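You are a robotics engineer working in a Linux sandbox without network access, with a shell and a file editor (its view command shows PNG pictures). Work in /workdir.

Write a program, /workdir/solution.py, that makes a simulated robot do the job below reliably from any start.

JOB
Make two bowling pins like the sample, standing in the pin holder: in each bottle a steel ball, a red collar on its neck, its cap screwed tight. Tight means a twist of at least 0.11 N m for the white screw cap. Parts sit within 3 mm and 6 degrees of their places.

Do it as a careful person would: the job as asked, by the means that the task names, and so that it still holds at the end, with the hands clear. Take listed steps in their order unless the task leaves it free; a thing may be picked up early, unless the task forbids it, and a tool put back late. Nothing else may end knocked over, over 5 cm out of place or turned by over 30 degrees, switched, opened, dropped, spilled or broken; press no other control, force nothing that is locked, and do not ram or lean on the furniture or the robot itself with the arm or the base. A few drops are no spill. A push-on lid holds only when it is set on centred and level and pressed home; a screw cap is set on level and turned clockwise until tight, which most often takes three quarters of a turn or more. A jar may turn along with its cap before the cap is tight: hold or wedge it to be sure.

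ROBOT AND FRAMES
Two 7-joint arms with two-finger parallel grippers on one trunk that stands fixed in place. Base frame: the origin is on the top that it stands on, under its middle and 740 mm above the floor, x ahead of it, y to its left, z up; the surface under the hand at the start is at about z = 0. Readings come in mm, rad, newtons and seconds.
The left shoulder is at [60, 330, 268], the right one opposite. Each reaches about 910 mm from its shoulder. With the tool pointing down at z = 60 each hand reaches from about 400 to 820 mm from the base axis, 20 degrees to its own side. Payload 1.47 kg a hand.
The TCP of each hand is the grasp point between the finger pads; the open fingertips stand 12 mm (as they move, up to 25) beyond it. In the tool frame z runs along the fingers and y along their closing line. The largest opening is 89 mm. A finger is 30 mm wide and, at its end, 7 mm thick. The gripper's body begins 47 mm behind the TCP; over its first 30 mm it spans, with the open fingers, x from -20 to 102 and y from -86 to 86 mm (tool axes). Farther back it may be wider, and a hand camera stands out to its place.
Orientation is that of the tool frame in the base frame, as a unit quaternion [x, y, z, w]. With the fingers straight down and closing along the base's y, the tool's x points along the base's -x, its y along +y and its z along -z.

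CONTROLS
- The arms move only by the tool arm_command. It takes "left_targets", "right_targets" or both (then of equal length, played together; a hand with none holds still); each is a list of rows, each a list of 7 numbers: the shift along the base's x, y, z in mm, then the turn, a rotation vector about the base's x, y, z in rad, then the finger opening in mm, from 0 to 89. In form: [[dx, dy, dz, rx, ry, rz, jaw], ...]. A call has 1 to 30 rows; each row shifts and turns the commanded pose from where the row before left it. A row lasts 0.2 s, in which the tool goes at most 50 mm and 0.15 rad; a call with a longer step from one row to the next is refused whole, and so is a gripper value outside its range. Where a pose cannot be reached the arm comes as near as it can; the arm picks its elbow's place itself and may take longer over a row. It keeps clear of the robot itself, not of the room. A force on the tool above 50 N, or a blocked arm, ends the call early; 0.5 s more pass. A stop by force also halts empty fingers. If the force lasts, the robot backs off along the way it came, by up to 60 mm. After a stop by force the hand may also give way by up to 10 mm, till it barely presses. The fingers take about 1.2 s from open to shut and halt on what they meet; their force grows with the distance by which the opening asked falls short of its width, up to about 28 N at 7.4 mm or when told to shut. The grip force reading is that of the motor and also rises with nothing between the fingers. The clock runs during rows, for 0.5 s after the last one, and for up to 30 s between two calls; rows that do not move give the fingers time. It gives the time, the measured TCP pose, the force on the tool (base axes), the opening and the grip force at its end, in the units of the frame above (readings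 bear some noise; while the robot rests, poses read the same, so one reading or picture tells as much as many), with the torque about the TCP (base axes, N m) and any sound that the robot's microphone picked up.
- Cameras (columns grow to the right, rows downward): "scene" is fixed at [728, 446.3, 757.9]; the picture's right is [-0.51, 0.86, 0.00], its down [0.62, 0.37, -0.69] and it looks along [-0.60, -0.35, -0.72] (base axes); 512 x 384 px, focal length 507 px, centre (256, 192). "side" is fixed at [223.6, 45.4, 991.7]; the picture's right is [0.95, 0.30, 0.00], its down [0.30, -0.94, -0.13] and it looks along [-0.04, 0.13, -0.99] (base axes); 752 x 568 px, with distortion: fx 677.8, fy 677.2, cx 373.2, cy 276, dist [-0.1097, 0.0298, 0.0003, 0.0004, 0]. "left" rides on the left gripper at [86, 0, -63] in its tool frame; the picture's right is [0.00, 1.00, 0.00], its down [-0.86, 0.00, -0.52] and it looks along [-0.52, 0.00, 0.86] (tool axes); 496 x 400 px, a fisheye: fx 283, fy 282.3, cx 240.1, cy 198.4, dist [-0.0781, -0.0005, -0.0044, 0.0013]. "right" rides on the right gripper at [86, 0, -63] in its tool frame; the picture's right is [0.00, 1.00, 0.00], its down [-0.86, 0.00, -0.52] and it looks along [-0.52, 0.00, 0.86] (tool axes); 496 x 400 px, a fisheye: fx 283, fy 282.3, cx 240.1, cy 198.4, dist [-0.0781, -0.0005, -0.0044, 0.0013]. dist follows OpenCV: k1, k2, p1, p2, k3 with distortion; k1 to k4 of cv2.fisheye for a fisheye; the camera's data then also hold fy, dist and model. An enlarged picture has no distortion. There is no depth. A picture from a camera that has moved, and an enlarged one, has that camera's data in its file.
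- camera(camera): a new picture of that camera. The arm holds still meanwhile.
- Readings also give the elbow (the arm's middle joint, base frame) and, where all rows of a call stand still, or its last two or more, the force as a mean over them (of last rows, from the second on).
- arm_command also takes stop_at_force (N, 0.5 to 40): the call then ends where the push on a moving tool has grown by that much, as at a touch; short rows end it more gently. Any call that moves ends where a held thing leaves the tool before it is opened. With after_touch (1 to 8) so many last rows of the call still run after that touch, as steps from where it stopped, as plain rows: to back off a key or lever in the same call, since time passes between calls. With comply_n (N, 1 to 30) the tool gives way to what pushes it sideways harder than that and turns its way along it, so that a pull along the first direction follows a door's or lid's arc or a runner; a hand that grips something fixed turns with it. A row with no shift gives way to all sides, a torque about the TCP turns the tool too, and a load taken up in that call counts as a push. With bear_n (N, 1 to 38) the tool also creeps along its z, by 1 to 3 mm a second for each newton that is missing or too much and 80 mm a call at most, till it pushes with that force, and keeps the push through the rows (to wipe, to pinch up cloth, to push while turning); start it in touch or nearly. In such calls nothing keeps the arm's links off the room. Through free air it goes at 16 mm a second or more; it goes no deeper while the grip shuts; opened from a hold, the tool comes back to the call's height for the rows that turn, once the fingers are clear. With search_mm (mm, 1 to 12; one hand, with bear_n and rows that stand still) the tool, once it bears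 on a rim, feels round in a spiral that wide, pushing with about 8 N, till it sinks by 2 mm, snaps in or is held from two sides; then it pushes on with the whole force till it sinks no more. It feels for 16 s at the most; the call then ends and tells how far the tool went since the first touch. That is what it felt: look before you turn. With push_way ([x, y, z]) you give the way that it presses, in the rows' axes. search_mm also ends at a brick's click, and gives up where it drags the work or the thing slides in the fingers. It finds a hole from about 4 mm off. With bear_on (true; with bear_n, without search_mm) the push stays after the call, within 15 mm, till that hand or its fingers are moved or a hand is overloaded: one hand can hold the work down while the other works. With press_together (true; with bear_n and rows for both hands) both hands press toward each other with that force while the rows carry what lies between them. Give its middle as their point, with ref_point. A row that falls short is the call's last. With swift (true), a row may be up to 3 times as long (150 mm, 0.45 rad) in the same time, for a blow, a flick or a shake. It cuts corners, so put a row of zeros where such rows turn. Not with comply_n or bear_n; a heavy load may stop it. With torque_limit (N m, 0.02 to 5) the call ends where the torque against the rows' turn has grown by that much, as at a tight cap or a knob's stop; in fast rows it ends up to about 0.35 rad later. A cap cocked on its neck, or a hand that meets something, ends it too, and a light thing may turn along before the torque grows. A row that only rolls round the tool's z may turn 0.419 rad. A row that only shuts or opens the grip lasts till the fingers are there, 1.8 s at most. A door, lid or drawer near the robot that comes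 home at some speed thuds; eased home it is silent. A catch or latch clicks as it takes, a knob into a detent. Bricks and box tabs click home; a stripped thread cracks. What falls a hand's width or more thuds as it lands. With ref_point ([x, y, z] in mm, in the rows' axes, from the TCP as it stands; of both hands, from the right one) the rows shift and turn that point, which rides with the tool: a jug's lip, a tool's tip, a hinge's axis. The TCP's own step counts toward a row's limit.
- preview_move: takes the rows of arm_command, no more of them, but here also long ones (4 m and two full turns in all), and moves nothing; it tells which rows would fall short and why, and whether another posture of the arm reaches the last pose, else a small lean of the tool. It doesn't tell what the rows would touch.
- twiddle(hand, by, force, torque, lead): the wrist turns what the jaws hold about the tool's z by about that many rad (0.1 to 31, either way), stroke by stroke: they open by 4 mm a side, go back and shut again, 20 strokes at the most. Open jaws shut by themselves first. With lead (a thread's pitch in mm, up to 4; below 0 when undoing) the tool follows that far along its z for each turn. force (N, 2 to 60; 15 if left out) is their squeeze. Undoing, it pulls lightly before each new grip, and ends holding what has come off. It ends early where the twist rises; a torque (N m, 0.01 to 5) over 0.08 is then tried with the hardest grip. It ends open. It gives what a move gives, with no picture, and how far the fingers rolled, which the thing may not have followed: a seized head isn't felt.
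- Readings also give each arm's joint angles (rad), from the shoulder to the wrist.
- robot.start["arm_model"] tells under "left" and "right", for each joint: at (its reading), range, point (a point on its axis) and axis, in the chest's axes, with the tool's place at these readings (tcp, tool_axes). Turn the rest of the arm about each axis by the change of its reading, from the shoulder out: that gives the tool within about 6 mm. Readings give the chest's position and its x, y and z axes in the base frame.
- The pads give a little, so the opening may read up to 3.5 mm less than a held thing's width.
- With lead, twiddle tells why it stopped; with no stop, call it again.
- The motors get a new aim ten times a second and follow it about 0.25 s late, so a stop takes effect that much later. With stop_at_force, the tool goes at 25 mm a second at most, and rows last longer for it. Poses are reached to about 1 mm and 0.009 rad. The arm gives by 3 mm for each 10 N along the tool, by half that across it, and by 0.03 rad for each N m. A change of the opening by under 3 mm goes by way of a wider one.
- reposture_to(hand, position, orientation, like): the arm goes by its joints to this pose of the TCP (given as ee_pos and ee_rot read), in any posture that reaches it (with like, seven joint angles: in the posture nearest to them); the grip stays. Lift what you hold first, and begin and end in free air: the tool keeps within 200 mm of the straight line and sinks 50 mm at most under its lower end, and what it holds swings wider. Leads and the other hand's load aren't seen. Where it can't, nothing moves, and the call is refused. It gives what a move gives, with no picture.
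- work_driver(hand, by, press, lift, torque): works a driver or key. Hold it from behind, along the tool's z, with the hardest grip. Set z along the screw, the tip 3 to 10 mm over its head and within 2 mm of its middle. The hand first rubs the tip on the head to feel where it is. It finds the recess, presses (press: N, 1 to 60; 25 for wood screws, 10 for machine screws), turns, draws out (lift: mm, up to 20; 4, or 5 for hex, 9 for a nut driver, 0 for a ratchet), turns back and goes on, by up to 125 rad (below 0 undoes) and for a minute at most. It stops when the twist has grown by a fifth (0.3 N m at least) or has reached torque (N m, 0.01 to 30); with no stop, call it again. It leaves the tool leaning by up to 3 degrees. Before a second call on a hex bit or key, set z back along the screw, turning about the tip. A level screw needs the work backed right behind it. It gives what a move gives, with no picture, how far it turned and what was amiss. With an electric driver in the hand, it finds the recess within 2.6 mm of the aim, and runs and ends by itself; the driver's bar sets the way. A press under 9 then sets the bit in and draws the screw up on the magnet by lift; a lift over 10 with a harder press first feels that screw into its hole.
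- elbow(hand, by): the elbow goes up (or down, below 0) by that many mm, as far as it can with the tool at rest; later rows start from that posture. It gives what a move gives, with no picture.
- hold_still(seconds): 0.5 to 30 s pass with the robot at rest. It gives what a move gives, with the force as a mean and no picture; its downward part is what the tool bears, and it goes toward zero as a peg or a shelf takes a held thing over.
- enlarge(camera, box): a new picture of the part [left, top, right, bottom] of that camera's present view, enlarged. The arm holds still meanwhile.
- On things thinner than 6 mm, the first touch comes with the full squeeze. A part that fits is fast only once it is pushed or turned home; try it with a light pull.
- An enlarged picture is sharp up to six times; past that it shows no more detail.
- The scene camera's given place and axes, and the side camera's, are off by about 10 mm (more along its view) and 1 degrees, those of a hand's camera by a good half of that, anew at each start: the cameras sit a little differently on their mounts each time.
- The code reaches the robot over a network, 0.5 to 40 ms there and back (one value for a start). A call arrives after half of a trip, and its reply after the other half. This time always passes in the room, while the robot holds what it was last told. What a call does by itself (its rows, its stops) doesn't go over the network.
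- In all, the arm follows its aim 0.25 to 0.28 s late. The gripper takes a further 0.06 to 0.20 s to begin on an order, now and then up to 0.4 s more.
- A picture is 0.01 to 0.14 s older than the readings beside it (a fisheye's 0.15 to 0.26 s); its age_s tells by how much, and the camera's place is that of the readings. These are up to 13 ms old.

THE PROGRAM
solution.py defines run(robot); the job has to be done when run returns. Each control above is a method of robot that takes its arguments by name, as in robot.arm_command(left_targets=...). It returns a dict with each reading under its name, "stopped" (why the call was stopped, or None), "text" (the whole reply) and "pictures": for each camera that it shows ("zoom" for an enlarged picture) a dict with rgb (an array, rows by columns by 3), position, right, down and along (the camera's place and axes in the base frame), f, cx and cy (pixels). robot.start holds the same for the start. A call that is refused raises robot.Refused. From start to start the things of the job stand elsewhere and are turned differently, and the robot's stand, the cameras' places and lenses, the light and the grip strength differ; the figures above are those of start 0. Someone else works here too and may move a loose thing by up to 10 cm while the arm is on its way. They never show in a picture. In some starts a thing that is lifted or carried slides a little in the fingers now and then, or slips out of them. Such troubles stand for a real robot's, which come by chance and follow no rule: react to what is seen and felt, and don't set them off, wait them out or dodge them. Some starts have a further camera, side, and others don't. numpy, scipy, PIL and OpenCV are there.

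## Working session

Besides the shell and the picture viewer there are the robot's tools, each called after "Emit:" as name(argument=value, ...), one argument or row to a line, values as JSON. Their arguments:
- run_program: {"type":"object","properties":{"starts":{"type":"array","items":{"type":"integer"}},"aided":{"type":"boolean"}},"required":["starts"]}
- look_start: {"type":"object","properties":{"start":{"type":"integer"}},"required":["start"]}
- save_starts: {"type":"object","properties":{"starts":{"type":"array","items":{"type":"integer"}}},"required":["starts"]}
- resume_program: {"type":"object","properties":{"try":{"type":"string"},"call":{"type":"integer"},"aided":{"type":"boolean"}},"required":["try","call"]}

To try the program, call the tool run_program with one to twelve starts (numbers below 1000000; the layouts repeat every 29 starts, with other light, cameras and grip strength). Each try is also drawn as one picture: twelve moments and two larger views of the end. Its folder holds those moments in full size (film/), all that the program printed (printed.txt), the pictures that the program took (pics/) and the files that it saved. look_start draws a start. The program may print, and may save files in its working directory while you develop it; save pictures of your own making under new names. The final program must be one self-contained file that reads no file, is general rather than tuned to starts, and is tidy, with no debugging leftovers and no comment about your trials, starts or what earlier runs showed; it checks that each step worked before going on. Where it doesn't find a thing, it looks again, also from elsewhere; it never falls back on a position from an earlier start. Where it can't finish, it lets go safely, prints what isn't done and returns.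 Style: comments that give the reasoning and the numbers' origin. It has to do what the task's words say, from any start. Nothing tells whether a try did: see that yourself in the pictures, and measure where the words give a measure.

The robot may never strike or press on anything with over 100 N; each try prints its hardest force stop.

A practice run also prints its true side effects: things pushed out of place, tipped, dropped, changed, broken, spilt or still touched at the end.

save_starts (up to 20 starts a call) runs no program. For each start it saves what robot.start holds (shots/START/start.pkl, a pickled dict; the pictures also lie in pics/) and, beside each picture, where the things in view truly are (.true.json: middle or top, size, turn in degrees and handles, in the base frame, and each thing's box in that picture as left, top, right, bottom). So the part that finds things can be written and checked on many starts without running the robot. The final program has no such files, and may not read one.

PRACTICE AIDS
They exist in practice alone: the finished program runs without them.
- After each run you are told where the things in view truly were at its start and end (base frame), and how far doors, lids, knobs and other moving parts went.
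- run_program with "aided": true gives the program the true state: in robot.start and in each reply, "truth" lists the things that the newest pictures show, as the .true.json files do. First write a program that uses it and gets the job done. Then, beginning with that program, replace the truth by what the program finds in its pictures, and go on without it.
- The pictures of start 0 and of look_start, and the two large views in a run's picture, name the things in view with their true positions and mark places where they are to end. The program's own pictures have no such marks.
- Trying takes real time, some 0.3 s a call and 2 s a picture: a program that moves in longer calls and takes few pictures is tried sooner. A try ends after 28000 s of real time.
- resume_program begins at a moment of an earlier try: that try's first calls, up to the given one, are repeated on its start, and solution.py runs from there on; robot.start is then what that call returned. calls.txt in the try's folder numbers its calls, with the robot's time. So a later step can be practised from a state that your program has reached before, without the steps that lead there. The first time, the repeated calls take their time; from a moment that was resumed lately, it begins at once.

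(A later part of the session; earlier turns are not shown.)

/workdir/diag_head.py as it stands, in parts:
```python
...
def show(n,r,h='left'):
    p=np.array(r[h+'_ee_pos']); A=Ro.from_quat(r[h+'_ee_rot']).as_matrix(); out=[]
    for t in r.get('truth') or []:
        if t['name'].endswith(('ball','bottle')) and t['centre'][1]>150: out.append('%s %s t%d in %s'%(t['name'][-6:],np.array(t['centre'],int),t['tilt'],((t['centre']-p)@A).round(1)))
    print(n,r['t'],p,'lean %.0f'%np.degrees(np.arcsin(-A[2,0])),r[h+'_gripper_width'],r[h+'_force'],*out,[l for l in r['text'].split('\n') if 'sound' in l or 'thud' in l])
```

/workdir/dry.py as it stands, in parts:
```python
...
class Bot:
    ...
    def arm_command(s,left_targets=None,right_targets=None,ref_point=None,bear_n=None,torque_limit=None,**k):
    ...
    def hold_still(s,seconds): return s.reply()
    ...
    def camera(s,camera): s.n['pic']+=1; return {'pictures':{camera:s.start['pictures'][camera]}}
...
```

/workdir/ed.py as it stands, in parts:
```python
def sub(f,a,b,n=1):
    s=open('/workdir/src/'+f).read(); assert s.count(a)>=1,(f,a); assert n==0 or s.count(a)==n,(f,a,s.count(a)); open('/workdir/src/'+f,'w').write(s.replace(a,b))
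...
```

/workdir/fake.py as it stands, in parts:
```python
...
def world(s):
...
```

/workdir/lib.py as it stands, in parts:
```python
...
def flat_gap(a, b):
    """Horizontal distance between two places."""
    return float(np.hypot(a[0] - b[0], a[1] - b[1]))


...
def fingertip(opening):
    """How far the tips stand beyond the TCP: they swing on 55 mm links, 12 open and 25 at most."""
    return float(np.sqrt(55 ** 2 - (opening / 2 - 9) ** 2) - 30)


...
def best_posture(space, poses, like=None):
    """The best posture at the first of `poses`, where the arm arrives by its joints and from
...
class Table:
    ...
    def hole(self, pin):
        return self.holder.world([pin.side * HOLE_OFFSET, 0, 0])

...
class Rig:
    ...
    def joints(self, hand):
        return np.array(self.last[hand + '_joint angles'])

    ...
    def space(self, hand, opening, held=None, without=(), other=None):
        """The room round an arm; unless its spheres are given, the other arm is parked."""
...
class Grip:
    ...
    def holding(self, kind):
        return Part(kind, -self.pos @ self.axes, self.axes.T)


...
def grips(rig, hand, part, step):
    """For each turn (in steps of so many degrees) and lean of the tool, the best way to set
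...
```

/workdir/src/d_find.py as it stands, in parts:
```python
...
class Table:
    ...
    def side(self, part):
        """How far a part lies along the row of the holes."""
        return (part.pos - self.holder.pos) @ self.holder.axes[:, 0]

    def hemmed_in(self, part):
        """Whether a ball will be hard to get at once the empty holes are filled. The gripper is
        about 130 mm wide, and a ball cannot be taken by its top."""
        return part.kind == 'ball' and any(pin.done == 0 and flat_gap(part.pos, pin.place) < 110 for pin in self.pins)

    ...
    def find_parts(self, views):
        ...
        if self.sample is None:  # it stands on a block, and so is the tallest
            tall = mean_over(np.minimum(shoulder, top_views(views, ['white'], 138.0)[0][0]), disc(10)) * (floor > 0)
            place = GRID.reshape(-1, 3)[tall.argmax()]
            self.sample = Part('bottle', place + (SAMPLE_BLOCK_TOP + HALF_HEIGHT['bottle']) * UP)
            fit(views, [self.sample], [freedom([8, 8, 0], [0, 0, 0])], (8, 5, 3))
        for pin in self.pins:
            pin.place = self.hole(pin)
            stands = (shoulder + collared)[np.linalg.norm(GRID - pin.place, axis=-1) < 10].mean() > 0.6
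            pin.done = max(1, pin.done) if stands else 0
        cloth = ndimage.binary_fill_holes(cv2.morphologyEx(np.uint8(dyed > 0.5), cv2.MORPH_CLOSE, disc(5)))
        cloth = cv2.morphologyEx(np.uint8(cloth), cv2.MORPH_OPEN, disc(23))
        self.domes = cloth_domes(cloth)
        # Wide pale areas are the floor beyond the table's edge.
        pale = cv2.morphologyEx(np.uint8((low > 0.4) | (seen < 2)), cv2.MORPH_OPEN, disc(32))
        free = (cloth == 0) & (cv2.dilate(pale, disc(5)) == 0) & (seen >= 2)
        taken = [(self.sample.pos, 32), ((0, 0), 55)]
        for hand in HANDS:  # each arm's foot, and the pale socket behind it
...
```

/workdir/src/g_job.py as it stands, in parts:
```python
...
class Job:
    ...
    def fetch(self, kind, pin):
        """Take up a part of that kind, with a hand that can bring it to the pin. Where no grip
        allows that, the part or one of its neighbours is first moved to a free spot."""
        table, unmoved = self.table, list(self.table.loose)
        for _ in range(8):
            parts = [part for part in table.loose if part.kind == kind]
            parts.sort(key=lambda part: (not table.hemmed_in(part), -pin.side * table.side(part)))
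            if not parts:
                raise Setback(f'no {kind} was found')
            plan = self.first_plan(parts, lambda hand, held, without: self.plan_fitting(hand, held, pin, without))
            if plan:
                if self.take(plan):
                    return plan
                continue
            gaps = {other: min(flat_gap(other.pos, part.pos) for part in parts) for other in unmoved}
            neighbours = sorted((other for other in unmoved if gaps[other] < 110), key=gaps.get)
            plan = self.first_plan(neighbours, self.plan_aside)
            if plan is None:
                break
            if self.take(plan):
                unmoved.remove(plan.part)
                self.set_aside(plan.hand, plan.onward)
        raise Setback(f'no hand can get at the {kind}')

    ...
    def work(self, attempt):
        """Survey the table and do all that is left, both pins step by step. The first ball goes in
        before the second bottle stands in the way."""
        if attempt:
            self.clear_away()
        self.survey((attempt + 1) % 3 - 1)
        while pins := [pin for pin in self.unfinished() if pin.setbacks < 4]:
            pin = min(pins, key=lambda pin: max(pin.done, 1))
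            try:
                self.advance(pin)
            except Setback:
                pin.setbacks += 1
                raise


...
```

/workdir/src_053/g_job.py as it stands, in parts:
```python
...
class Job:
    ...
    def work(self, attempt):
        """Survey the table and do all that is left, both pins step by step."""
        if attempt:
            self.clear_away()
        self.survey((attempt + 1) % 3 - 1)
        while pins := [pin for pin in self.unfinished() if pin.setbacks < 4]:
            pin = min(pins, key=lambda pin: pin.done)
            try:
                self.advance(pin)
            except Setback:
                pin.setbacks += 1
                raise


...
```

View /workdir/runs/061_start11/pics/000_side.png

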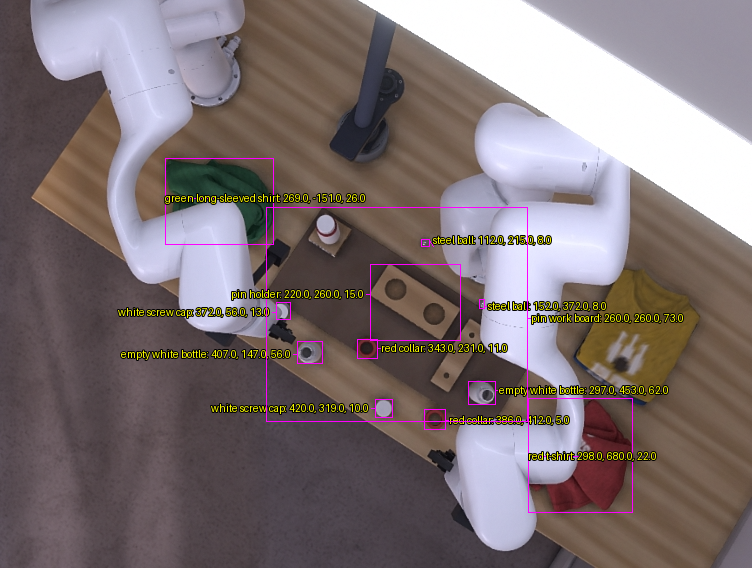

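```bash
cd /workdir && cat > t69.py <<'E'
from fake import *; import lib
t,rig=world(11); t.known=True
for p in t.pins: p.place=t.hole(p)
print([(p.kind,p.pos.round()) for p in t.loose]); print([p.place for p in t.pins])
ball=min((p for p in t.loose if p.kind=='ball'),key=lambda p:flat_gap(p.pos,(152,372)))
for done in ([1,0],[0,1],[1,1]):
  for p,d in zip(t.pins,done): p.done=d
  print(done)
  for hand in HANDS:
    G=grips(rig,hand,ball,6); out=[]
    for g in G:
        pos,axes=g.on(ball); way=[pos - APPROACH * axes[:, 2], pos - APPROACH / 2 * axes[:, 2], pos, pos + LIFT * UP]
        f=best_posture(rig.space(hand,g.opening,without=[ball]),[(a,axes) for a in way],rig.joints(hand))
        m=g.holding('ball').pos
        out.append('l%.0f y%.0f m%.1f c%.1f %s'%(np.degrees(g.lean),np.degrees(np.arctan2(-axes[0,1],axes[1,1])),min(15-abs(m[0]),fingertip(16)-m[2]),g.cost,'%.1f'%f[0] if f else '-'))
    print(' ',hand,len(G),'|'.join(out[:8]),' OK:', '|'.join([o for o in out if o[-1]!='-'][:5]))
E
python3 t69.py
```

```text
[('bottle', array([297., 453.,  62.])), ('collar', array([343., 231.,  11.])), ('bottle', array([407., 147.,  56.])), ('collar', array([386., 412.,   5.])), ('cap', array([372.,  56.,  13.])), ('cap', array([420., 319.,  10.])), ('ball', array([152., 372.,   8.])), ('ball', array([112., 215.,   8.]))]
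[array([220., 217.,   0.]), array([220., 303.,   0.])]
[1, 0]
  left 31 l30 y180 m5.1 c3.0 -|l-45 y-0 m4.9 c3.2 -|l-45 y6 m4.9 c3.9 -|l-45 y-6 m4.9 c3.9 -|l30 y174 m5.1 c4.6 -|l30 y-174 m5.1 c4.6 -|l-45 y12 m4.9 c5.5 -|l-45 y-12 m4.9 c5.5 -  OK: 
  right 31 l30 y180 m5.1 c3.0 -|l-45 y-0 m4.9 c3.2 -|l-45 y6 m4.9 c3.9 -|l-45 y-6 m4.9 c3.9 -|l30 y174 m5.1 c4.6 -|l30 y-174 m5.1 c4.6 -|l-45 y12 m4.9 c5.5 -|l-45 y-12 m4.9 c5.5 -  OK: 
[0, 1]
  left 19 l30 y180 m5.1 c3.0 -|l30 y174 m5.1 c4.6 -|l30 y-174 m5.1 c4.6 -|l30 y-168 m4.0 c6.8 -|l30 y-162 m2.9 c10.3 -|l-45 y18 m2.8 c10.5 -|l30 y-156 m2.2 c10.8 -|l30 y-150 m2.2 c11.0 -  OK: 
  right 19 l30 y180 m5.1 c3.0 -|l30 y174 m5.1 c4.6 -|l30 y-174 m5.1 c4.6 -|l30 y-168 m4.0 c6.8 -|l30 y-162 m2.9 c10.3 -|l-45 y18 m2.8 c10.5 -|l30 y-156 m2.2 c10.8 -|l30 y-150 m2.2 c11.0 -  OK: 
[1, 1]
  left 19 l30 y180 m5.1 c3.0 -|l30 y174 m5.1 c4.6 -|l30 y-174 m5.1 c4.6 -|l30 y-168 m4.0 c6.8 -|l30 y-162 m2.9 c10.3 -|l-45 y18 m2.8 c10.5 -|l30 y-156 m2.2 c10.8 -|l30 y-150 m2.2 c11.0 -  OK: 
  right 19 l30 y180 m5.1 c3.0 -|l30 y174 m5.1 c4.6 -|l30 y-174 m5.1 c4.6 -|l30 y-168 m4.0 c6.8 -|l30 y-162 m2.9 c10.3 -|l-45 y18 m2.8 c10.5 -|l30 y-156 m2.2 c10.8 -|l30 y-150 m2.2 c11.0 -  OK: 
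```

```bash
cd /workdir && sed -i 's/^for done in/t.loose=[p for p in t.loose if not(p.kind=="bottle" and p.pos[1]>400)]\nfor done in/' t69.py && python3 t69.py | sed 's/.* OK:/OK:/' | tail -9; sed -n 200,306p src/b_arm.py
```

```text
[1, 0]
OK: l-45 y18 m2.1 c10.3 1.9|l-45 y24 m2.1 c10.3 2.0|l-45 y30 m2.1 c10.3 2.2|l-45 y36 m2.1 c11.2 2.4
OK: 
[0, 1]
OK: l-45 y30 m2.1 c10.3 2.2|l-45 y18 m2.8 c10.5 1.9|l-45 y36 m2.1 c11.2 2.4|l-45 y24 m2.1 c11.9 2.0
OK: 
[1, 1]
OK: l-45 y30 m2.1 c10.3 2.2|l-45 y18 m2.8 c10.5 1.9|l-45 y36 m2.1 c11.2 2.4|l-45 y24 m2.1 c11.9 2.0
OK: 
        q = np.atleast_2d(q)
        centres, radii = arm_spheres(self.hand, q)
        moving = LINK_OF > 0
        links = (self.distance(centres[:, moving]) - radii[moving]).min(1)
        pos, axes = tool_pose(self.hand, q)
        tool = self.tool[:, :3] @ axes.transpose(0, 2, 1) + pos[:, None]

        def between(a, ra, b, rb):
            square = (a * a).sum(2)[:, :, None] + (b * b).sum(2)[:, None] - 2 * a @ b.transpose(0, 2, 1)
            return (np.sqrt(abs(square)) - ra[:, None] - rb).min((1, 2))
        base, wrist, upper = LINK_OF <= 2, LINK_OF >= 4, LINK_OF <= 3
        own = np.minimum(between(centres[:, wrist], radii[wrist], centres[:, base], radii[base]),
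                         between(tool, self.tool[:, 3], centres[:, upper], radii[upper]))
        return np.stack([links, self.tool_gaps(pos, axes), own], 1)


# Room kept by links, tool and within the arm while it travels by its joints. It covers the
# traced shapes' errors and that the joints do not move quite in step.
TRAVEL_ROOM = np.array([22.0, 18.0, 30.0])
ROW_ROOM = np.array([10.0, 0.0, 20.0])  # the same for short, straight moves
JOINT_LEVER = np.array([550, 550, 350, 500, 300, 280, 110])  # mm swept per rad, at most


def leg_is_free(space, a, b, room):
    steps = int(np.linalg.norm((b - a) * JOINT_LEVER) / 18) + 2
    q = np.linspace(a, b, steps)
    return all((space.gaps(part) >= room).all() for part in (q[2::4], np.delete(q, np.s_[2::4], 0)) if len(part))


def plan_route(space, start, goal, refused):
    """Postures to pass on the way to the goal: the shortest way through a set of tidy postures,
    with each leg checked only once the search comes to use it. `refused` lists legs to avoid."""
    hand = space.hand
    nodes = [start, goal]
    for end in (start, goal):
        pos, axes = tool_pose(hand, end)
        outward = unit((pos - SHOULDER[hand]) * [1, 1, 0])
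        for shift in (70 * UP, 170 * UP, 90 * outward, 110 * (UP + outward), 120 * UP - 90 * outward):
            nodes.append(nearest_posture(hand, pos + shift, axes, end))
    for bearing in np.radians(np.arange(-60, 91, 25)) * (1 if hand == 'left' else -1) + (0 if hand == 'left' else 0.4):
        for reach, height in ((300, 230), (430, 230), (330, 380), (520, 300)):
            nodes += [plain_posture(hand, bearing, reach, height, roll) for roll in {start[6], goal[6]}]
    nodes = np.array([q for q in nodes if q is not None])
    gaps = space.gaps(nodes)
    usable = (gaps >= TRAVEL_ROOM).all(1)
    usable[:2] = True
    nodes, gaps = nodes[usable], gaps[usable]
    # A leg that begins or ends in a tight spot only must not get tighter.
    room = np.minimum(TRAVEL_ROOM, gaps - 1.5)
    length = cdist(nodes * JOINT_LEVER, nodes * JOINT_LEVER) + 250
    for leg in refused:
        length[np.ix_(*(abs(nodes - end)[:, :6].max(1) < 0.3 for end in leg))] += 5000
    queue, came_from = [(0.0, 0.0, 0, 0)], {}
    for _ in range(400):
        while queue and queue[0][2] in came_from:
            heapq.heappop(queue)
        if not queue:
            break
        _, cost, node, parent = heapq.heappop(queue)
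        if node and not leg_is_free(space, nodes[parent], nodes[node], np.minimum(room[parent], room[node])):
            continue
        came_from[node] = parent
        if node == 1:
            route = []
            while node:
                route.insert(0, nodes[node])
                node = came_from[node]
            return route
        for nxt in range(len(nodes)):
            if nxt not in came_from:
                so_far = cost + length[node, nxt]
                heapq.heappush(queue, (so_far + (nxt != 1) * length[nxt, 1], so_far, nxt, node))
    return None


def awkwardness(q):
    """Cost of a posture: twisted upper arm or forearm, a reversed shoulder, joints near their ends."""
    near_end = np.maximum(0, 0.5 - np.minimum(q - JOINT_LOW, JOINT_HIGH - q)).sum(-1)
    reversed_by = np.maximum(0, abs(q[..., 0]) - 1.9)
    return 0.8 * abs(q[..., 2]) + 0.6 * abs(q[..., 4]) + 2 * reversed_by + 2 * near_end


def best_posture(space, poses, like=None):
    """The best posture at the first of `poses`, where the arm arrives by its joints and from
    where rows reach the others. Gives its cost and the postures at all the poses, or None."""
    hand = space.hand
    q = postures(hand, *poses[0]) if space.tool_gaps(*poses[0]) >= TRAVEL_ROOM[1] else []
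    if not len(q):
        return None
    cost = awkwardness(q) + (0 if like is None else 0.12 * abs(q - like).sum(1))
    order = np.argsort(cost)
    order = np.r_[order[:12:3], order[12::max(1, len(order) // 24)]]
    q, cost = q[order], cost[order]
    gaps = space.gaps(q)
    cost = cost + np.maximum(0, 50 - gaps[:, 0]) / 25 + np.maximum(0, 35 - gaps[:, 2]) / 25
    fits = (gaps >= TRAVEL_ROOM).all(1)
    for i in np.argsort(np.where(fits, cost, np.inf))[:min(4, fits.sum())]:
        found = [q[i]]
        for pose in poses[1:]:
            found.append(nearest_posture(hand, *pose, found[-1]))
            if found[-1] is None or (space.gaps(found[-1]) < ROW_ROOM).any():
                break
        else:
            return float(cost[i]), found
    return None
```

```bash
cd /workdir && ls runs | tail -12; cat runs/055_start2911/printed.txt | head -8; sed -n 95,150p runs/055_start2911/calls.txt | cut -c1-170; cat diag_head.py; cat solution.py | head -40
```

```text
055_start2910
055_start2911
055_start2912
055_start2915
055_start2928
056_start2910
056_start2911
057_start2910
058_start2910
059_start2910
060_start2911
061_start11
Setback: the ball slipped out of the left hand
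Setback: no bottle was found
Setback: the bottle is no longer where it was seen
Setback: the bottle is no longer where it was seen
Not done for one pin: put the bottle in, put the ball in, put the collar in, put the cap in, tighten the cap
95 155.4 s enlarge
96 160.7 s reposture_to
97 161.8 s arm_command
98 165.1 s reposture_to
99 165.4 s camera
100 165.7 s enlarge
101 165.8 s preview_move
102 166.9 s arm_command
103 169.8 s arm_command
104 170.7 s arm_command
105 171.7 s arm_command
106 173.0 s arm_command
107 173.9 s arm_command
108 175.2 s arm_command
109 177.9 s reposture_to
110 178.9 s reposture_to
111 179.2 s enlarge
112 180.6 s arm_command
113 181.9 s arm_command
114 182.8 s arm_command
115 185.2 s arm_command
116 186.3 s arm_command
117 189.9 s arm_command
118 193.3 s reposture_to
119 195.2 s reposture_to
120 195.5 s camera
121 197.1 s reposture_to
122 197.4 s camera
123 199.9 s reposture_to
124 200.2 s camera
125 202.7 s reposture_to
126 203.0 s camera
127 210.0 s reposture_to
128 210.3 s camera
129 212.4 s reposture_to
130 215.4 s reposture_to
131 215.7 s camera
132 217.4 s reposture_to
133 217.7 s camera
134 219.4 s reposture_to
135 219.7 s camera
136 222.8 s reposture_to
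137 223.1 s camera
138 225.1 s reposture_to
139 225.4 s camera
140 230.0 s reposture_to
141 230.3 s enlarge
142 232.2 s reposture_to
143 236.6 s reposture_to
144 239.3 s reposture_to
145 239.6 s camera
146 240.9 s reposture_to
147 241.2 s camera
148 243.4 s reposture_to
149 243.7 s camera
150 247.1 s reposture_to
import numpy as np
from scipy.spatial.transform import Rotation as Ro
def show(n,r,h='left'):
    p=np.array(r[h+'_ee_pos']); A=Ro.from_quat(r[h+'_ee_rot']).as_matrix(); out=[]
    for t in r.get('truth') or []:
        if t['name'].endswith(('ball','bottle')) and t['centre'][1]>150: out.append('%s %s t%d in %s'%(t['name'][-6:],np.array(t['centre'],int),t['tilt'],((t['centre']-p)@A).round(1)))
    print(n,r['t'],p,'lean %.0f'%np.degrees(np.arcsin(-A[2,0])),r[h+'_gripper_width'],r[h+'_force'],*out,[l for l in r['text'].split('\n') if 'sound' in l or 'thud' in l])
import numpy as np
from scipy.spatial.transform import Rotation as Ro
def show(n,r,h='left'):
    p=np.array(r[h+'_ee_pos']); A=Ro.from_quat(r[h+'_ee_rot']).as_matrix(); out=[]
    for t in r.get('truth') or []:
        if t['name'].endswith(('ball','bottle')) and t['centre'][1]>150: out.append('%s %s t%d in %s'%(t['name'][-6:],np.array(t['centre'],int),t['tilt'],((t['centre']-p)@A).round(1)))
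    print(n,r['t'],p,'lean %.0f'%np.degrees(np.arcsin(-A[2,0])),r[h+'_gripper_width'],r[h+'_force'],*out,[l for l in r['text'].split('\n') if 'sound' in l or 'thud' in l])
def run(robot):
    r=robot.start; show(0,r)
    r=robot.hold_still(seconds=3); show(0,r)
    for k in range(5):
        r=robot.arm_command(left_targets=[[-13/5,25/5,-13/5,0,0,0,0]]); show(k+1,r)
```

```bash
cd /workdir && cat diag_head.py > solution.py && cat >> solution.py <<'E'
def run(robot):
    J=13.5
    def see(n):
        r=robot.camera(camera='left'); q=robot.hold_still(seconds=0.5); q['truth']=r.get('truth') or q.get('truth'); show(n,q); print(q['left_gripper_force'])
    see(0)
    r=robot.arm_command(left_targets=[[0,0,0,0,0,0,J]]); see(1)
    r=robot.arm_command(left_targets=[[0,0,5,0,0,0,J]]*3); see(2)
    for k in range(4):
        robot.hold_still(seconds=8); see(3+k)
E
```

```text
(no output)
```

Emit:
resume_program(
  try="055_start2911",
  call=105,
  aided=true,
)

```text
start 2911: the program ran to its end; ended at 215 s after 20 calls; force stops 0; side effects: pin weight1 is still touched; picture: runs/062_start2911/film.png
truly, at the start (base frame, mm): empty white bottle middle [297.0, 453.0, 62.0], turned -17.0 degrees; steel ball middle [152.0, 372.0, 8.0], turned 150.0 degrees; red collar middle [343.0, 231.0, 11.0], turned 118.0 degrees; empty white bottle middle [407.0, 147.0, 56.0], turned -24.0 degrees; steel ball middle [112.0, 215.0, 8.0], turned -26.0 degrees; red collar middle [386.0, 412.0, 5.0], turned 20.0 degrees; white screw cap middle [372.0, 56.0, 13.0], turned -56.0 degrees; white screw cap middle [420.0, 319.0, 10.0], turned -43.0 degrees; green long-sleeved shirt middle [269.0, -151.0, 26.0]; pin work board middle [260.0, 260.0, 73.0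], turned 90.0 degrees; red t-shirt middle [298.0, 680.0, 22.0]; pin holder middle [220.0, 260.0, 15.0], turned 90.0 degrees
truly, at the end (base frame, mm): empty white bottle middle [220.0, 303.0, 68.0], turned -66.0 degrees; steel ball middle [151.0, 373.0, 11.0], turned 150.0 degrees; red collar middle [343.0, 231.0, 11.0], turned 118.0 degrees; empty white bottle middle [220.0, 217.0, 68.0], turned 24.0 degrees; steel ball middle [220.0, 217.0, 24.0], turned -116.0 degrees; red collar middle [386.0, 412.0, 5.0], turned 20.0 degrees; white screw cap middle [372.0, 56.0, 13.0], turned -55.0 degrees; white screw cap middle [420.0, 319.0, 10.0], turned -43.0 degrees; pin holder middle [220.0, 260.0, 15.0], turned 90.0 degrees; pin work board middle [260.0, 260.0, 73.0], turned 90.0 degrees; folded t-shirt middle [39.0, 650.0, 31.0], turned 91.0 degrees; folded t-shirt middle [39.0, 658.0, 10.0], turned 89.0 degrees; red t-shirt middle [298.0, 680.0, 22.0]; green long-sleeved shirt middle [269.0, -151.0, 26.0]
0 172.7 [157.1 376.7  33.9] lean -45 36.3 [-0.2, -0.3, 0.1] bottle [220 303  68] t0 in [ 11.5 -95.3 -36.6] l ball [152 372   8] t0 in [-13.5  -1.5  23.1] bottle [220 217  68] t0 in [  41.9 -169.8   -6.2] l ball [220 217  23] t139 in [  10.2 -169.8   25.6] []
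0.0
1 174.8 [157.2 376.8  33.8] lean -45 16.0 [0.3, -0.2, 0.2] bottle [220 303  68] t0 in [ 12.2 -95.2 -36.8] l ball [151 373   8] t10 in [-13.3  -0.3  23.3] bottle [220 217  68] t0 in [  42.6 -169.7   -6.4] l ball [220 217  24] t139 in [  11.3 -169.9   24.5] []
5.6
2 176.7 [157.2 377.   36.9] lean -45 16.0 [0.4, -0.3, -0.9] bottle [220 303  68] t0 in [ 10.  -95.4 -34.4] l ball [150 373  11] t10 in [-12.7   0.1  24. ] bottle [220 217  68] t0 in [  40.3 -169.9   -3.9] l ball [220 217  24] t139 in [   9. -170.   27.] []
5.6
3 186.3 [157.2 376.9  36.9] lean -45 16.0 [-0.1, 0.2, 0.6] bottle [220 303  68] t0 in [ 10.1 -95.3 -34.6] l ball [151 373  11] t10 in [-13.3  -0.4  23.4] bottle [220 217  68] t0 in [  40.4 -169.8   -4.2] l ball [220 217  24] t139 in [   9.1 -169.9   26.7] []
5.0
4 195.8 [157.2 376.9  36.9] lean -45 16.0 [-0.5, 0.0, 0.3] bottle [220 303  68] t0 in [ 10.  -95.3 -34.4] l ball [151 373  11] t10 in [-13.3  -0.3  23.4] bottle [220 217  68] t0 in [  40.3 -169.8   -3.9] l ball [220 217  24] t139 in [   9.  -169.9   27. ] []
5.2
5 205.3 [157.2 376.9  36.9] lean -45 16.0 [0.1, 0.1, 0.2] bottle [220 303  68] t0 in [ 10.1 -95.3 -34.6] l ball [151 373  11] t10 in [-13.3  -0.4  23.4] bottle [220 217  68] t0 in [  40.4 -169.8   -4.2] l ball [220 217  24] t139 in [   9.1 -169.9   26.7] []
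5.7
6 214.8 [157.2 376.9  36.9] lean -45 16.0 [-0.1, -0.3, -0.7] bottle [220 303  68] t0 in [ 10.1 -95.3 -34.6] l ball [151 373  11] t10 in [-13.3  -0.4  23.4] bottle [220 217  68] t0 in [  40.4 -169.8   -4.2] l ball [220 217  24] t139 in [   9.1 -169.9   26.7] []
5.3
```

```bash
cd /workdir && cat > diag2.py <<'E'
import numpy as np
from scipy.spatial.transform import Rotation as Ro
def run(robot):
    def see(n):
        r=robot.camera(camera='left'); q=robot.hold_still(seconds=0.5); T=r.get('truth') or q.get('truth')
        p=np.array(q['left_ee_pos']); A=Ro.from_quat(q['left_ee_rot']).as_matrix()
        print(n,q['t'],p,q['left_gripper_width'],q['left_gripper_force'],[((t['centre']-p)@A).round(1) for t in T if t['name'].endswith('ball') and np.linalg.norm(t['centre']-p)<50])
        return A
    A=see(0)
    r=robot.arm_command(left_targets=[[0,0,0,0,0,0,J]]); see(1)
    r=robot.arm_command(left_targets=[[*map(float,-A[:,2]*25),0,0,0,J]]*3); see(2)
    for k in range(8):
        robot.arm_command(left_targets=[[0,0,30,0,0,0,J],[0,0,-30,0,0,0,J],[25,20,0,0,0,0,J],[-25,-20,0,0,0,0,J]]*3); see(3+k)
E
(cat diag2.py; echo J=0) > solution.py
```

```text
(no output)
```

Emit:
resume_program(
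  try="055_start2911",
  call=105,
  aided=true,
)

```text
start 2911: the program ran to its end; ended at 208 s after 32 calls; force stops 0; side effects: none; picture: runs/063_start2911/film.png
truly, at the start (base frame, mm): empty white bottle middle [297.0, 453.0, 62.0], turned -17.0 degrees; steel ball middle [152.0, 372.0, 8.0], turned 150.0 degrees; red collar middle [343.0, 231.0, 11.0], turned 118.0 degrees; empty white bottle middle [407.0, 147.0, 56.0], turned -24.0 degrees; steel ball middle [112.0, 215.0, 8.0], turned -26.0 degrees; red collar middle [386.0, 412.0, 5.0], turned 20.0 degrees; white screw cap middle [372.0, 56.0, 13.0], turned -56.0 degrees; white screw cap middle [420.0, 319.0, 10.0], turned -43.0 degrees; green long-sleeved shirt middle [269.0, -151.0, 26.0]; pin work board middle [260.0, 260.0, 73.0], turned 90.0 degrees; red t-shirt middle [298.0, 680.0, 22.0]; pin holder middle [220.0, 260.0, 15.0], turned 90.0 degrees
truly, at the end (base frame, mm): empty white bottle middle [220.0, 303.0, 68.0], turned -66.0 degrees; steel ball middle [49.0, -158.0, 8.0], turned 156.0 degrees; red collar middle [343.0, 231.0, 11.0], turned 118.0 degrees; empty white bottle middle [220.0, 217.0, 68.0], turned 24.0 degrees; red collar middle [386.0, 412.0, 5.0], turned 20.0 degrees; white screw cap middle [372.0, 56.0, 13.0], turned -55.0 degrees; white screw cap middle [420.0, 319.0, 10.0], turned -43.0 degrees; pin holder middle [220.0, 260.0, 15.0], turned 90.0 degrees; pin work board middle [260.0, 260.0, 73.0], turned 90.0 degrees; red t-shirt middle [298.0, 680.0, 22.0]; folded t-shirt middle [39.0, 650.0, 31.0], turned 91.0 degrees; folded t-shirt middle [39.0, 658.0, 10.0], turned 89.0 degrees; green long-sleeved shirt middle [269.0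, -151.0, 26.0]
0 172.7 [157.1 376.7  33.9] 36.3 0.0 [array([-13.5,  -1.5,  23.1])]
1 175.0 [157.2 376.7  33.8] 16.0 28.1 [array([-13.3,  -0.2,  23.3])]
2 177.1 [202.6 403.1  86.8] 16.0 28.5 [array([-13.1,   0.5,  23.4])]
3 181.1 [202.8 403.7  87.1] 16.0 27.9 [array([-13. ,   0.1,  23.9])]
4 185.0 [202.6 403.8  86.5] 16.0 27.8 [array([-13.6,   0.3,  22.5])]
5 188.9 [202.6 404.4  85.8] 16.0 28.3 [array([-13. ,   0.2,  23.5])]
6 192.9 [202.6 403.7  86.6] 16.0 27.8 [array([-13.5,  -0. ,  24.2])]
7 195.6 [203.6 403.6  98.8] 0.0 20.6 []
8 199.5 [202.8 403.8  98.5] 0.0 20.6 []
9 203.6 [203.2 404.2  98.8] 0.0 20.7 []
10 207.7 [203.8 403.8  98.8] 0.0 20.7 []
```

```bash
cd /workdir && (sed 's/range(8)/range(24)/; s/; see(3+k)/; k%4==3 and see(3+k)/' diag2.py; echo J=13) > solution.py
```

```text
(no output)
```

Emit:
resume_program(
  try="055_start2911",
  call=105,
  aided=true,
)

```text
start 2911: the program ran to its end; ended at 255 s after 44 calls; force stops 0; side effects: none; picture: runs/064_start2911/film.png
truly, at the start (base frame, mm): empty white bottle middle [297.0, 453.0, 62.0], turned -17.0 degrees; steel ball middle [152.0, 372.0, 8.0], turned 150.0 degrees; red collar middle [343.0, 231.0, 11.0], turned 118.0 degrees; empty white bottle middle [407.0, 147.0, 56.0], turned -24.0 degrees; steel ball middle [112.0, 215.0, 8.0], turned -26.0 degrees; red collar middle [386.0, 412.0, 5.0], turned 20.0 degrees; white screw cap middle [372.0, 56.0, 13.0], turned -56.0 degrees; white screw cap middle [420.0, 319.0, 10.0], turned -43.0 degrees; green long-sleeved shirt middle [269.0, -151.0, 26.0]; pin work board middle [260.0, 260.0, 73.0], turned 90.0 degrees; red t-shirt middle [298.0, 680.0, 22.0]; pin holder middle [220.0, 260.0, 15.0], turned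 90.0 degrees
truly, at the end (base frame, mm): empty white bottle middle [220.0, 303.0, 68.0], turned -66.0 degrees; red collar middle [343.0, 231.0, 11.0], turned 118.0 degrees; empty white bottle middle [220.0, 217.0, 68.0], turned 24.0 degrees; red collar middle [386.0, 412.0, 5.0], turned 20.0 degrees; white screw cap middle [372.0, 56.0, 13.0], turned -55.0 degrees; white screw cap middle [420.0, 319.0, 10.0], turned -43.0 degrees; pin holder middle [220.0, 260.0, 15.0], turned 90.0 degrees; pin work board middle [260.0, 260.0, 73.0], turned 90.0 degrees; red t-shirt middle [298.0, 680.0, 22.0]; folded t-shirt middle [39.0, 650.0, 31.0], turned 91.0 degrees; folded t-shirt middle [39.0, 658.0, 10.0], turned 89.0 degrees; green long-sleeved shirt middle [269.0, -151.0, 26.0]
0 172.7 [157.1 376.7  33.9] 36.3 0.0 [array([-13.5,  -1.5,  23.1])]
1 175.3 [157.3 376.9  33.6] 16.0 7.9 [array([-13. ,  -0.3,  23.3])]
2 177.4 [202.4 403.5  87.4] 16.0 8.0 [array([-12.9,   0.1,  23.1])]
6 190.3 [202.9 403.9  86.3] 16.0 7.6 [array([-12.3,   0. ,  23.5])]
10 203.4 [203.8 403.9  86. ] 12.4 0.0 []
14 216.3 [203.8 404.3  85.4] 12.4 0.0 []
18 229.0 [204.2 404.1  86. ] 12.4 0.0 []
22 241.8 [203.8 404.9  87. ] 12.4 0.0 []
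26 254.7 [203.  405.3  86.3] 12.4 0.1 []
```

```bash
cd /workdir && grep -n preview runs/053_start243/calls.txt | head -5; n=$(grep preview runs/053_start243/calls.txt | sed -n 4p | cut -d' ' -f1); sed -n "$n,$((n+10))p" runs/053_start243/calls.txt; (sed 's/range(8)/range(24)/; s/; see(3+k)/; k%4==3 and see(3+k)/' diag2.py; echo J=0) > solution.py
```

```text
28:28 47.6 s preview_move
50:50 80.6 s preview_move
77:77 122.1 s preview_move
103:103 160.3 s preview_move
129:129 197.3 s preview_move
103 160.3 s preview_move
104 161.4 s arm_command
105 164.4 s arm_command
106 165.3 s arm_command
107 166.3 s arm_command
108 167.6 s arm_command
109 168.6 s arm_command
110 169.9 s arm_command
111 172.7 s reposture_to
112 173.7 s reposture_to
113 174.0 s enlarge
```

Emit:
resume_program(
  try="053_start243",
  call=107,
  aided=true,
)

```text
start 243: the program ran to its end; ended at 249 s after 44 calls; force stops 0; side effects: pin weight1 is still touched; picture: runs/065_start243/film.png
truly, at the start (base frame, mm): empty white bottle middle [297.0, 453.0, 62.0], turned -17.0 degrees; steel ball middle [152.0, 372.0, 8.0], turned 150.0 degrees; red collar middle [343.0, 231.0, 11.0], turned 118.0 degrees; empty white bottle middle [407.0, 147.0, 56.0], turned -24.0 degrees; steel ball middle [112.0, 215.0, 8.0], turned -26.0 degrees; red collar middle [386.0, 412.0, 5.0], turned 20.0 degrees; white screw cap middle [372.0, 56.0, 13.0], turned -56.0 degrees; white screw cap middle [421.0, 319.0, 10.0], turned -44.0 degrees; red t-shirt middle [298.0, 680.0, 22.0]; green long-sleeved shirt middle [269.0, -151.0, 26.0]; pin holder middle [220.0, 260.0, 15.0], turned 90.0 degrees; pin work board middle [260.0, 260.0, 73.0], turned 90.0 degrees
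truly, at the end (base frame, mm): empty white bottle middle [220.0, 304.0, 68.0], turned -96.0 degrees; steel ball middle [198.0, 400.0, 60.0], turned 149.0 degrees; red collar middle [343.0, 231.0, 11.0], turned 118.0 degrees; empty white bottle middle [221.0, 218.0, 68.0], turned 23.0 degrees; steel ball middle [221.0, 218.0, 24.0], turned -24.0 degrees; red collar middle [386.0, 412.0, 5.0], turned 20.0 degrees; white screw cap middle [372.0, 56.0, 13.0], turned -56.0 degrees; white screw cap middle [421.0, 319.0, 10.0], turned -44.0 degrees; pin holder middle [220.0, 261.0, 15.0], turned 90.0 degrees; pin work board middle [260.0, 260.0, 73.0], turned 90.0 degrees; red t-shirt middle [298.0, 680.0, 22.0]; folded t-shirt middle [39.0, 650.0, 31.0], turned 91.0 degrees; folded t-shirt middle [40.0, 658.0, 10.0], turned 89.0 degrees; green long-sleeved shirt middle [269.0, -151.0, 26.0]
0 167.3 [156.5 375.9  33.8] 35.5 0.0 [array([-14.2,  -1. ,  22.3])]
1 169.8 [156.6 375.8  33.9] 16.3 24.3 [array([-13.8,   0.6,  22.8])]
2 172.0 [202.6 402.9  86.6] 16.3 24.3 [array([-14.2,   0. ,  22. ])]
6 184.9 [203.3 404.3  85.8] 16.3 25.3 [array([-13.8,   0. ,  22.7])]
10 197.8 [202.8 400.9  87.9] 16.3 25.2 [array([-13.7,   0.6,  22.9])]
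14 210.7 [201.1 403.1  86.9] 16.3 24.8 [array([-14. ,   0.1,  22.6])]
18 223.6 [202.4 401.9  86. ] 16.3 24.5 [array([-14. ,   0.4,  22.8])]
22 236.5 [201.6 401.2  87.4] 16.3 25.0 [array([-13.3,   0.2,  22.6])]
26 249.5 [203.1 402.8  85.2] 16.3 24.7 [array([-13.3,  -0.6,  22.3])]
```

```bash
cd /workdir && cp src_053/d_find.py src/d_find.py && cat > /tmp/e.py <<'E'
import sys; sys.path.insert(0,'/workdir')
from ed import *
sub('g_job.py',"(not table.hemmed_in(part), -pin.side * table.side(part))","-pin.side * table.side(part)")
sub('g_job.py','''both pins step by step. The first ball goes in
        before the second bottle stands in the way."""''','''both pins step by step."""''')
sub('g_job.py',"max(pin.done, 1))","pin.done)")
E
python3 /tmp/e.py; diff -r src src_053 | grep -c '^[<>]'; cat devpatch.py; cat sw.py; cat ds.py; python3 build.py; python3 build.py dev
```

```text
13


# ================= development logging
import pickle as _pk, copy as _cp, traceback as _tb, os as _os
np.set_printoptions(precision=1, suppress=True, linewidth=200)
_LOG = open('log.txt', 'w'); _T0 = time.time(); _S = dict(rig=None, n=0, truth=None, calls=0, views={})
def _log(*a):
    print('%4.0f %4.0f #%d' % (time.time() - _T0, _S['rig'].last['t'] if _S['rig'] else 0, _S['calls']), *a, file=_LOG, flush=True)
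class _Stop(Exception): pass
_MAX = 650; _Q = []
_run = run
def run(robot):
    try: _run(robot)
    except _Stop: print('stopped by hand')
    _log('END')
_call = Rig.call
def _dcall(self, name, **k):
    _S['rig'] = self; _S['calls'] += 1
    if _os.path.exists('/workdir/STOP') or _os.path.exists('STOP') or _S['calls'] > _MAX: raise _Stop()
    try:
        r = _call(self, name, **k)
    except self.robot.Refused as e:
        _log('   REFUSED', name, str(e)[:200], np.round(k.get('like', 0), 2), 'from', self.joints(k.get('hand', 'left'))); raise
    except Setback:
        _log('   LOST', self.last['stopped'], self.last['text'][-300:]); raise
    if r.get('truth'): _S['truth'] = r['truth']
    if 'left_ee_pos' in r:
        _Q.append(dict(n=_S['calls'], name=name, args=k, truth=r.get('truth'), **{a: b for a, b in r.items() if a not in ('pictures', 'truth')})); _pk.dump(_Q, open('readings.pkl', 'wb'))
    if name == 'preview_move' and 'short' in r['text']: _log('   PREVIEW', r['text'][:140])
    if name in ('camera', 'enlarge', 'preview_move', 'hold_still'): return r
    h = k.get('hand') or ('left' if 'left_targets' in k else 'right')
    extra = [l[:160] for l in r['text'].split('\n') if l and not l.startswith(('left_', 'right_', 'chest', 't:', 'stops so', 'hardest')) and 'joints allow' not in l]
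    rows = k.get(h + '_targets', [])
    _log('     ', name[:3], h[0], len(rows), {a: b for a, b in k.items() if a in ('bear_n', 'stop_at_force', 'torque_limit')} or '', r[h + '_ee_pos'], 'F', r.get(h + '_mean force', r[h + '_force']),
         'Tz', r['left_ft_torque'][2], r['right_ft_torque'][2], 'w', r[h + '_gripper_width'], 'q7', r[h + '_joint angles'][6], r['stopped'] or '', extra or '')
    return r
Rig.call = _dcall
_view = Rig.view
def _dview(self, hand, picture):
    v = _view(self, hand, picture); _S['n'] += 1; v.n = _S['n']; v.truth = _S['truth']; v.hand = hand; v.tool = self.pose(hand)
    _os.makedirs('views', exist_ok=True)
    _pk.dump(dict(pic=picture, hand=hand, robot=v.robot, tool=v.tool, truth=v.truth, fix=v.lens.fix, wood=v.lens.wood, width=self.width(hand)), open('views/%03d.pkl' % v.n, 'wb'))
    return v
Rig.view = _dview
_fit = fit; _FITS = []
def _d(t, top=True): return dict(kind=t.kind, pos=t.pos.copy(), axes=t.axes.copy(), behind=[_d(b, False) for b in t.behind if not b.behind or b.kind == 'holder'] if t.kind != 'holder' or top else [])
def fit(views, things, freedoms, reaches, lenses=()):
    before = [_d(t) for t in things]
    r = _fit(views, things, freedoms, reaches, lenses)
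    if len(views) == 1:
        t, v = things[0], views[0]
        T = [x for x in (v.truth or []) if x['name'].split()[-1] == t.kind]
        T = min(T, key=lambda x: np.linalg.norm(t.pos - x['centre'])) if T else None
        import sys as _sys
        who = '<'.join([n for n in (_sys._getframe(1).f_code.co_name, _sys._getframe(2).f_code.co_name, _sys._getframe(3).f_code.co_name) if n != 'best_fit'][:2])
        _log('   fit', who, 'v%d' % v.n, t.kind, '%.2f/%d' % r, t.pos, 'moved', t.pos - before[0]['pos'], 'tilt %.1f' % np.degrees(np.arccos(min(1, t.axes[2, 2]))), ('true', T['centre'], T['tilt']) if T else '')
        _FITS.append(dict(n=v.n, who=who, before=before[0], after=_d(t), free=freedoms[0], result=r)); _pk.dump(_FITS, open('fits.pkl', 'wb'))
    return r
def _wrap(cls, name):
    f = getattr(cls, name)
    def g(self, *a, **k):
        _log(name, *[x if isinstance(x, (str, int, float)) else (x.kind, x.pos.round().tolist()) if isinstance(x, Thing) else 'pin%d:%d' % (x.side, x.done) if isinstance(x, Pin)
                     else '%s lean %.0f open %.0f cost %.1f %s %s' % (x.hand, np.degrees(x.grip.lean), x.grip.opening, x.grip.cost, x.part.kind, x.part.pos.round()) if isinstance(x, Taking) else (x.hand, len(x.carry), x.yaws) if isinstance(x, Screwing) else '' for x in a])
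        try: r = f(self, *a, **k)
        except Setback as e:
            _log('SETBACK in', name, e); raise
        if name == 'survey':
            _log(' found', [(p.kind[:3], p.pos.round().tolist(), round(np.degrees(p.tilt))) for p in self.table.loose], [p.done for p in self.table.pins], self.table.holder.pos)
        return r
    setattr(cls, name, g)
for _n in ('survey', 'take', 'set_aside', 'fit_in', 'hook', 'is_home', 'tighten', 'hold', 'screw', 'clear_away', 'advance'): _wrap(Job, _n)

ATTEMPTS = 6
_adv = Job.advance
def _dadv(self, pin):
    if _os.path.exists('/workdir/EMPTY') and pin.done == 1 and pin.side < 0 and not pin.setbacks: self.holds_ball(pin)
    return _adv(self, pin)
Job.advance = _dadv
from ds import *
def sload(run):
    log=open(f'runs/{run}/log.txt').read()
    m=re.search(r' v(\d+) ',log); n=int(m.group(1))-1 if m else 10
    D=[pickle.load(open(f'runs/{run}/views/{k:03d}.pkl','rb')) for k in range(1,min(n,10)+1)]
    lens={h:Lens() for h in HANDS}
    views=[View(d['pic'],lens[d['hand']],d['robot'],d['tool'][1]) for d in D]
    T={}
    for d in D:
        for t in d.get('truth') or []:
            if 'centre' in t: T[t['name'],tuple(t['centre'])]=t
    return views,lens,list(T.values())
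def cached():
    for f in sorted(glob.glob('swc/*.pkl')):
        run=f[4:-4]; views,lens,T=sload(run); slabs,L=pickle.load(open(f,'rb'))
        for h in HANDS: lens[h].fix,lens[h].wood=L[h]
        for v in views: v.correct()
        tb=Table(); tb.slabs=[Slab(*s) for s in slabs]
        yield run,views,tb,T
if __name__=='__main__':
    os.makedirs('swc',exist_ok=True)
    for d in sorted(glob.glob('runs/*/views'))[int(sys.argv[1])::2]:
        run=d.split('/')[1]
        if int(run[:3])<38 or os.path.exists(f'swc/{run}.pkl'): continue
        try:
            views,lens,T=sload(run)
            if not T: continue
            slabs=calibrate(views)
        except Exception as e: print(run,e); continue
        pickle.dump(([(s.kind,s.pos,s.axes) for s in slabs],{h:(lens[h].fix,lens[h].wood) for h in HANDS}),open(f'swc/{run}.pkl','wb'))
import pickle,glob,re,time,os,sys
from lib import *
np.set_printoptions(precision=2,suppress=True,linewidth=170)
def surveys():
    return sorted(glob.glob('/workdir/runs/*/survey.pkl'))
def load(f):
    d=pickle.load(open(f,'rb')); lens={h:Lens() for h in HANDS}; views=[View(e['pic'],lens[e['hand']],e['robot'],Rotation.from_quat(e['last'][e['hand']+'_ee_rot']).as_matrix()) for e in d]
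    truth={}
    for e in d:
        for t in e['truth'] or []: truth[(t['name'],tuple(t['centre']))]=t
    return views,list(truth.values()),lens
def kind(t): return {'bottle':'bottle','ball':'ball','collar':'collar','cap':'cap','holder':'holder','board':'board'}.get(t['name'].split()[-1])
def closes(f,lens):
    g=f.replace('survey','close')
    d=pickle.load(open(g,'rb')) if os.path.exists(g) else []
    for e in d: e['view']=View(e['pic'],lens[e['hand']],e['robot'],Rotation.from_quat(e['last'][e['hand']+'_ee_rot']).as_matrix())
    return d
def yaw(t): return np.degrees(np.arctan2(t.axes[1,0],t.axes[0,0]))
def calibrated():
    C=pickle.load(open('/workdir/calib.pkl','rb'))
    for f in surveys():
        if f not in C: continue
        views,truth,lens=load(f); b,h,s,L,R=C[f]
        for l,m in((lens['left'],L),(lens['right'],R)): l.fix,l.wood=m.fix,m.wood
        for v in views: v.correct()
        yield f,views,truth,lens,b,h,s
1878 lines
1878 lines
```

```bash
cd /workdir && cat > shim.py <<'E'

_run2 = run
def run(robot):
    class P:
        def __getattr__(s, n): return getattr(robot, n)
    p = P(); st = dict(robot.hold_still(seconds=0.5)); st['pictures'] = {h: robot.camera(camera=h)['pictures'][h] for h in HANDS}; p.start = st
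    _run2(p)
E
cat shim.py >> solution.py; echo "_MAX=32" >> solution.py
```

```text
(no output)
```

Emit:
resume_program(
  try="055_start2911",
  call=118,
  aided=true,
)

```text
start 2911: the program ran to its end; ended at 249 s after 35 calls; force stops 0; side effects: none; picture: runs/066_start2911/film.png
truly, at the start (base frame, mm): empty white bottle middle [297.0, 453.0, 62.0], turned -17.0 degrees; steel ball middle [152.0, 372.0, 8.0], turned 150.0 degrees; red collar middle [343.0, 231.0, 11.0], turned 118.0 degrees; empty white bottle middle [407.0, 147.0, 56.0], turned -24.0 degrees; steel ball middle [112.0, 215.0, 8.0], turned -26.0 degrees; red collar middle [386.0, 412.0, 5.0], turned 20.0 degrees; white screw cap middle [372.0, 56.0, 13.0], turned -56.0 degrees; white screw cap middle [420.0, 319.0, 10.0], turned -43.0 degrees; green long-sleeved shirt middle [269.0, -151.0, 26.0]; pin work board middle [260.0, 260.0, 73.0], turned 90.0 degrees; red t-shirt middle [298.0, 680.0, 22.0]; pin holder middle [220.0, 260.0, 15.0], turned 90.0 degrees
truly, at the end (base frame, mm): empty white bottle middle [220.0, 304.0, 68.0], turned -66.0 degrees; red collar middle [343.0, 231.0, 11.0], turned 118.0 degrees; empty white bottle middle [220.0, 217.0, 68.0], turned 24.0 degrees; red collar middle [386.0, 412.0, 5.0], turned 20.0 degrees; white screw cap middle [372.0, 56.0, 13.0], turned -56.0 degrees; white screw cap middle [420.0, 319.0, 10.0], turned -43.0 degrees; red t-shirt middle [298.0, 680.0, 22.0]; green long-sleeved shirt middle [269.0, -151.0, 26.0]; pin work board middle [260.0, 260.0, 73.0], turned 90.0 degrees; pin holder middle [220.0, 260.0, 15.0], turned 90.0 degrees
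Setback: no ball was found
stopped by hand
```

```bash
cd /workdir && grep found runs/066_start2911/log.txt | cut -c1-300; cat runs/056_start2911/printed.txt | cut -c1-260 | head; head -3 runs/056_start2911/calls.txt; tail -2 runs/056_start2911/calls.txt; cat runs/060_start2911/printed.txt | cut -c1-200 | head
```

```text
  35  227 #22  found [('cap', [420.0, 320.0, 10.0], 0), ('cap', [373.0, 57.0, 13.0], 15), ('col', [343.0, 232.0, 11.0], 0), ('col', [385.0, 413.0, 5.0], 0)] [1, 1] [220.  260.3   0. ]
  35  227 #22 SETBACK in advance no ball was found
Setback: the ball slipped out of the left hand
Setback: the bottle is no longer where it was seen
Setback: the bottle is no longer where it was seen
Setback: the bottle is no longer where it was seen
Not done for one pin: put the ball in, put the collar in, put the cap in, tighten the cap
1 2.5 s reposture_to
2 4.1 s reposture_to
3 4.4 s camera
317 518.5 s arm_command
318 521.2 s reposture_to
0 172.0 [237.4 271.6 189.2] lean -45 16.0 [-0.4, -0.6, -0.6] bottle [220 303  68] t0 in [-60.4   0.7 111.1] l ball [233 279 164] t2 in [-11.7  -0.1  23.9] bottle [220 217  68] t0 in [-112.9  -42.5   5
0 175.6 [237.5 271.6 189.4] lean -45 16.0 [0.6, 0.2, -0.3] bottle [220 303  68] t0 in [-60.5   0.7 111.2] l ball [234 279 164] t2 in [-12.2   0.7  23.7] bottle [220 217  68] t0 in [-113.1  -42.5   58.
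1 176.3 [234.9 276.3 186.4] lean -45 16.0 [0.0, 0.1, 0.2] bottle [220 303  68] t0 in [-62.1   0.5 105.3] l ball [231 283 161] t2 in [-12.5  -0.   23.4] bottle [220 217  68] t0 in [-114.7  -42.7   52.7
2 177.3 [232.1 281.1 184.3] lean -45 0.0 [0.2, -0.5, 0.3] bottle [210 327  43] t90 in [-64.1   4.  135.8] l ball [215 311  35] t148 in [-81.3   0.3 129.9] bottle [220 217  68] t0 in [-117.1  -42.7   4
3 178.0 [229.5 285.6 181.4] lean -45 0.0 [0.7, 0.3, 0.5] bottle [211 325  43] t90 in [-67.3   3.8 128.5] l ball [228 288  35] t44 in [-101.6   -0.   105.4] bottle [220 217  68] t0 in [-118.8  -42.6   
4 178.8 [226.  290.4 178.6] lean -45 0.0 [-0.7, 0.5, 0.3] bottle [211 325  43] t90 in [-69.5   4.4 122.3] l ball [228 288  35] t44 in [-103.8    0.6   99.3] bottle [220 217  68] t0 in [-121.   -42.   
5 179.5 [224.  295.8 176.4] lean -45 0.0 [0.2, 0.3, -0.7] bottle [211 325  43] t90 in [-72.    3.5 116.7] l ball [228 288  35] t44 in [-106.3   -0.4   93.7] bottle [220 217  68] t0 in [-123.5  -42.9  
```

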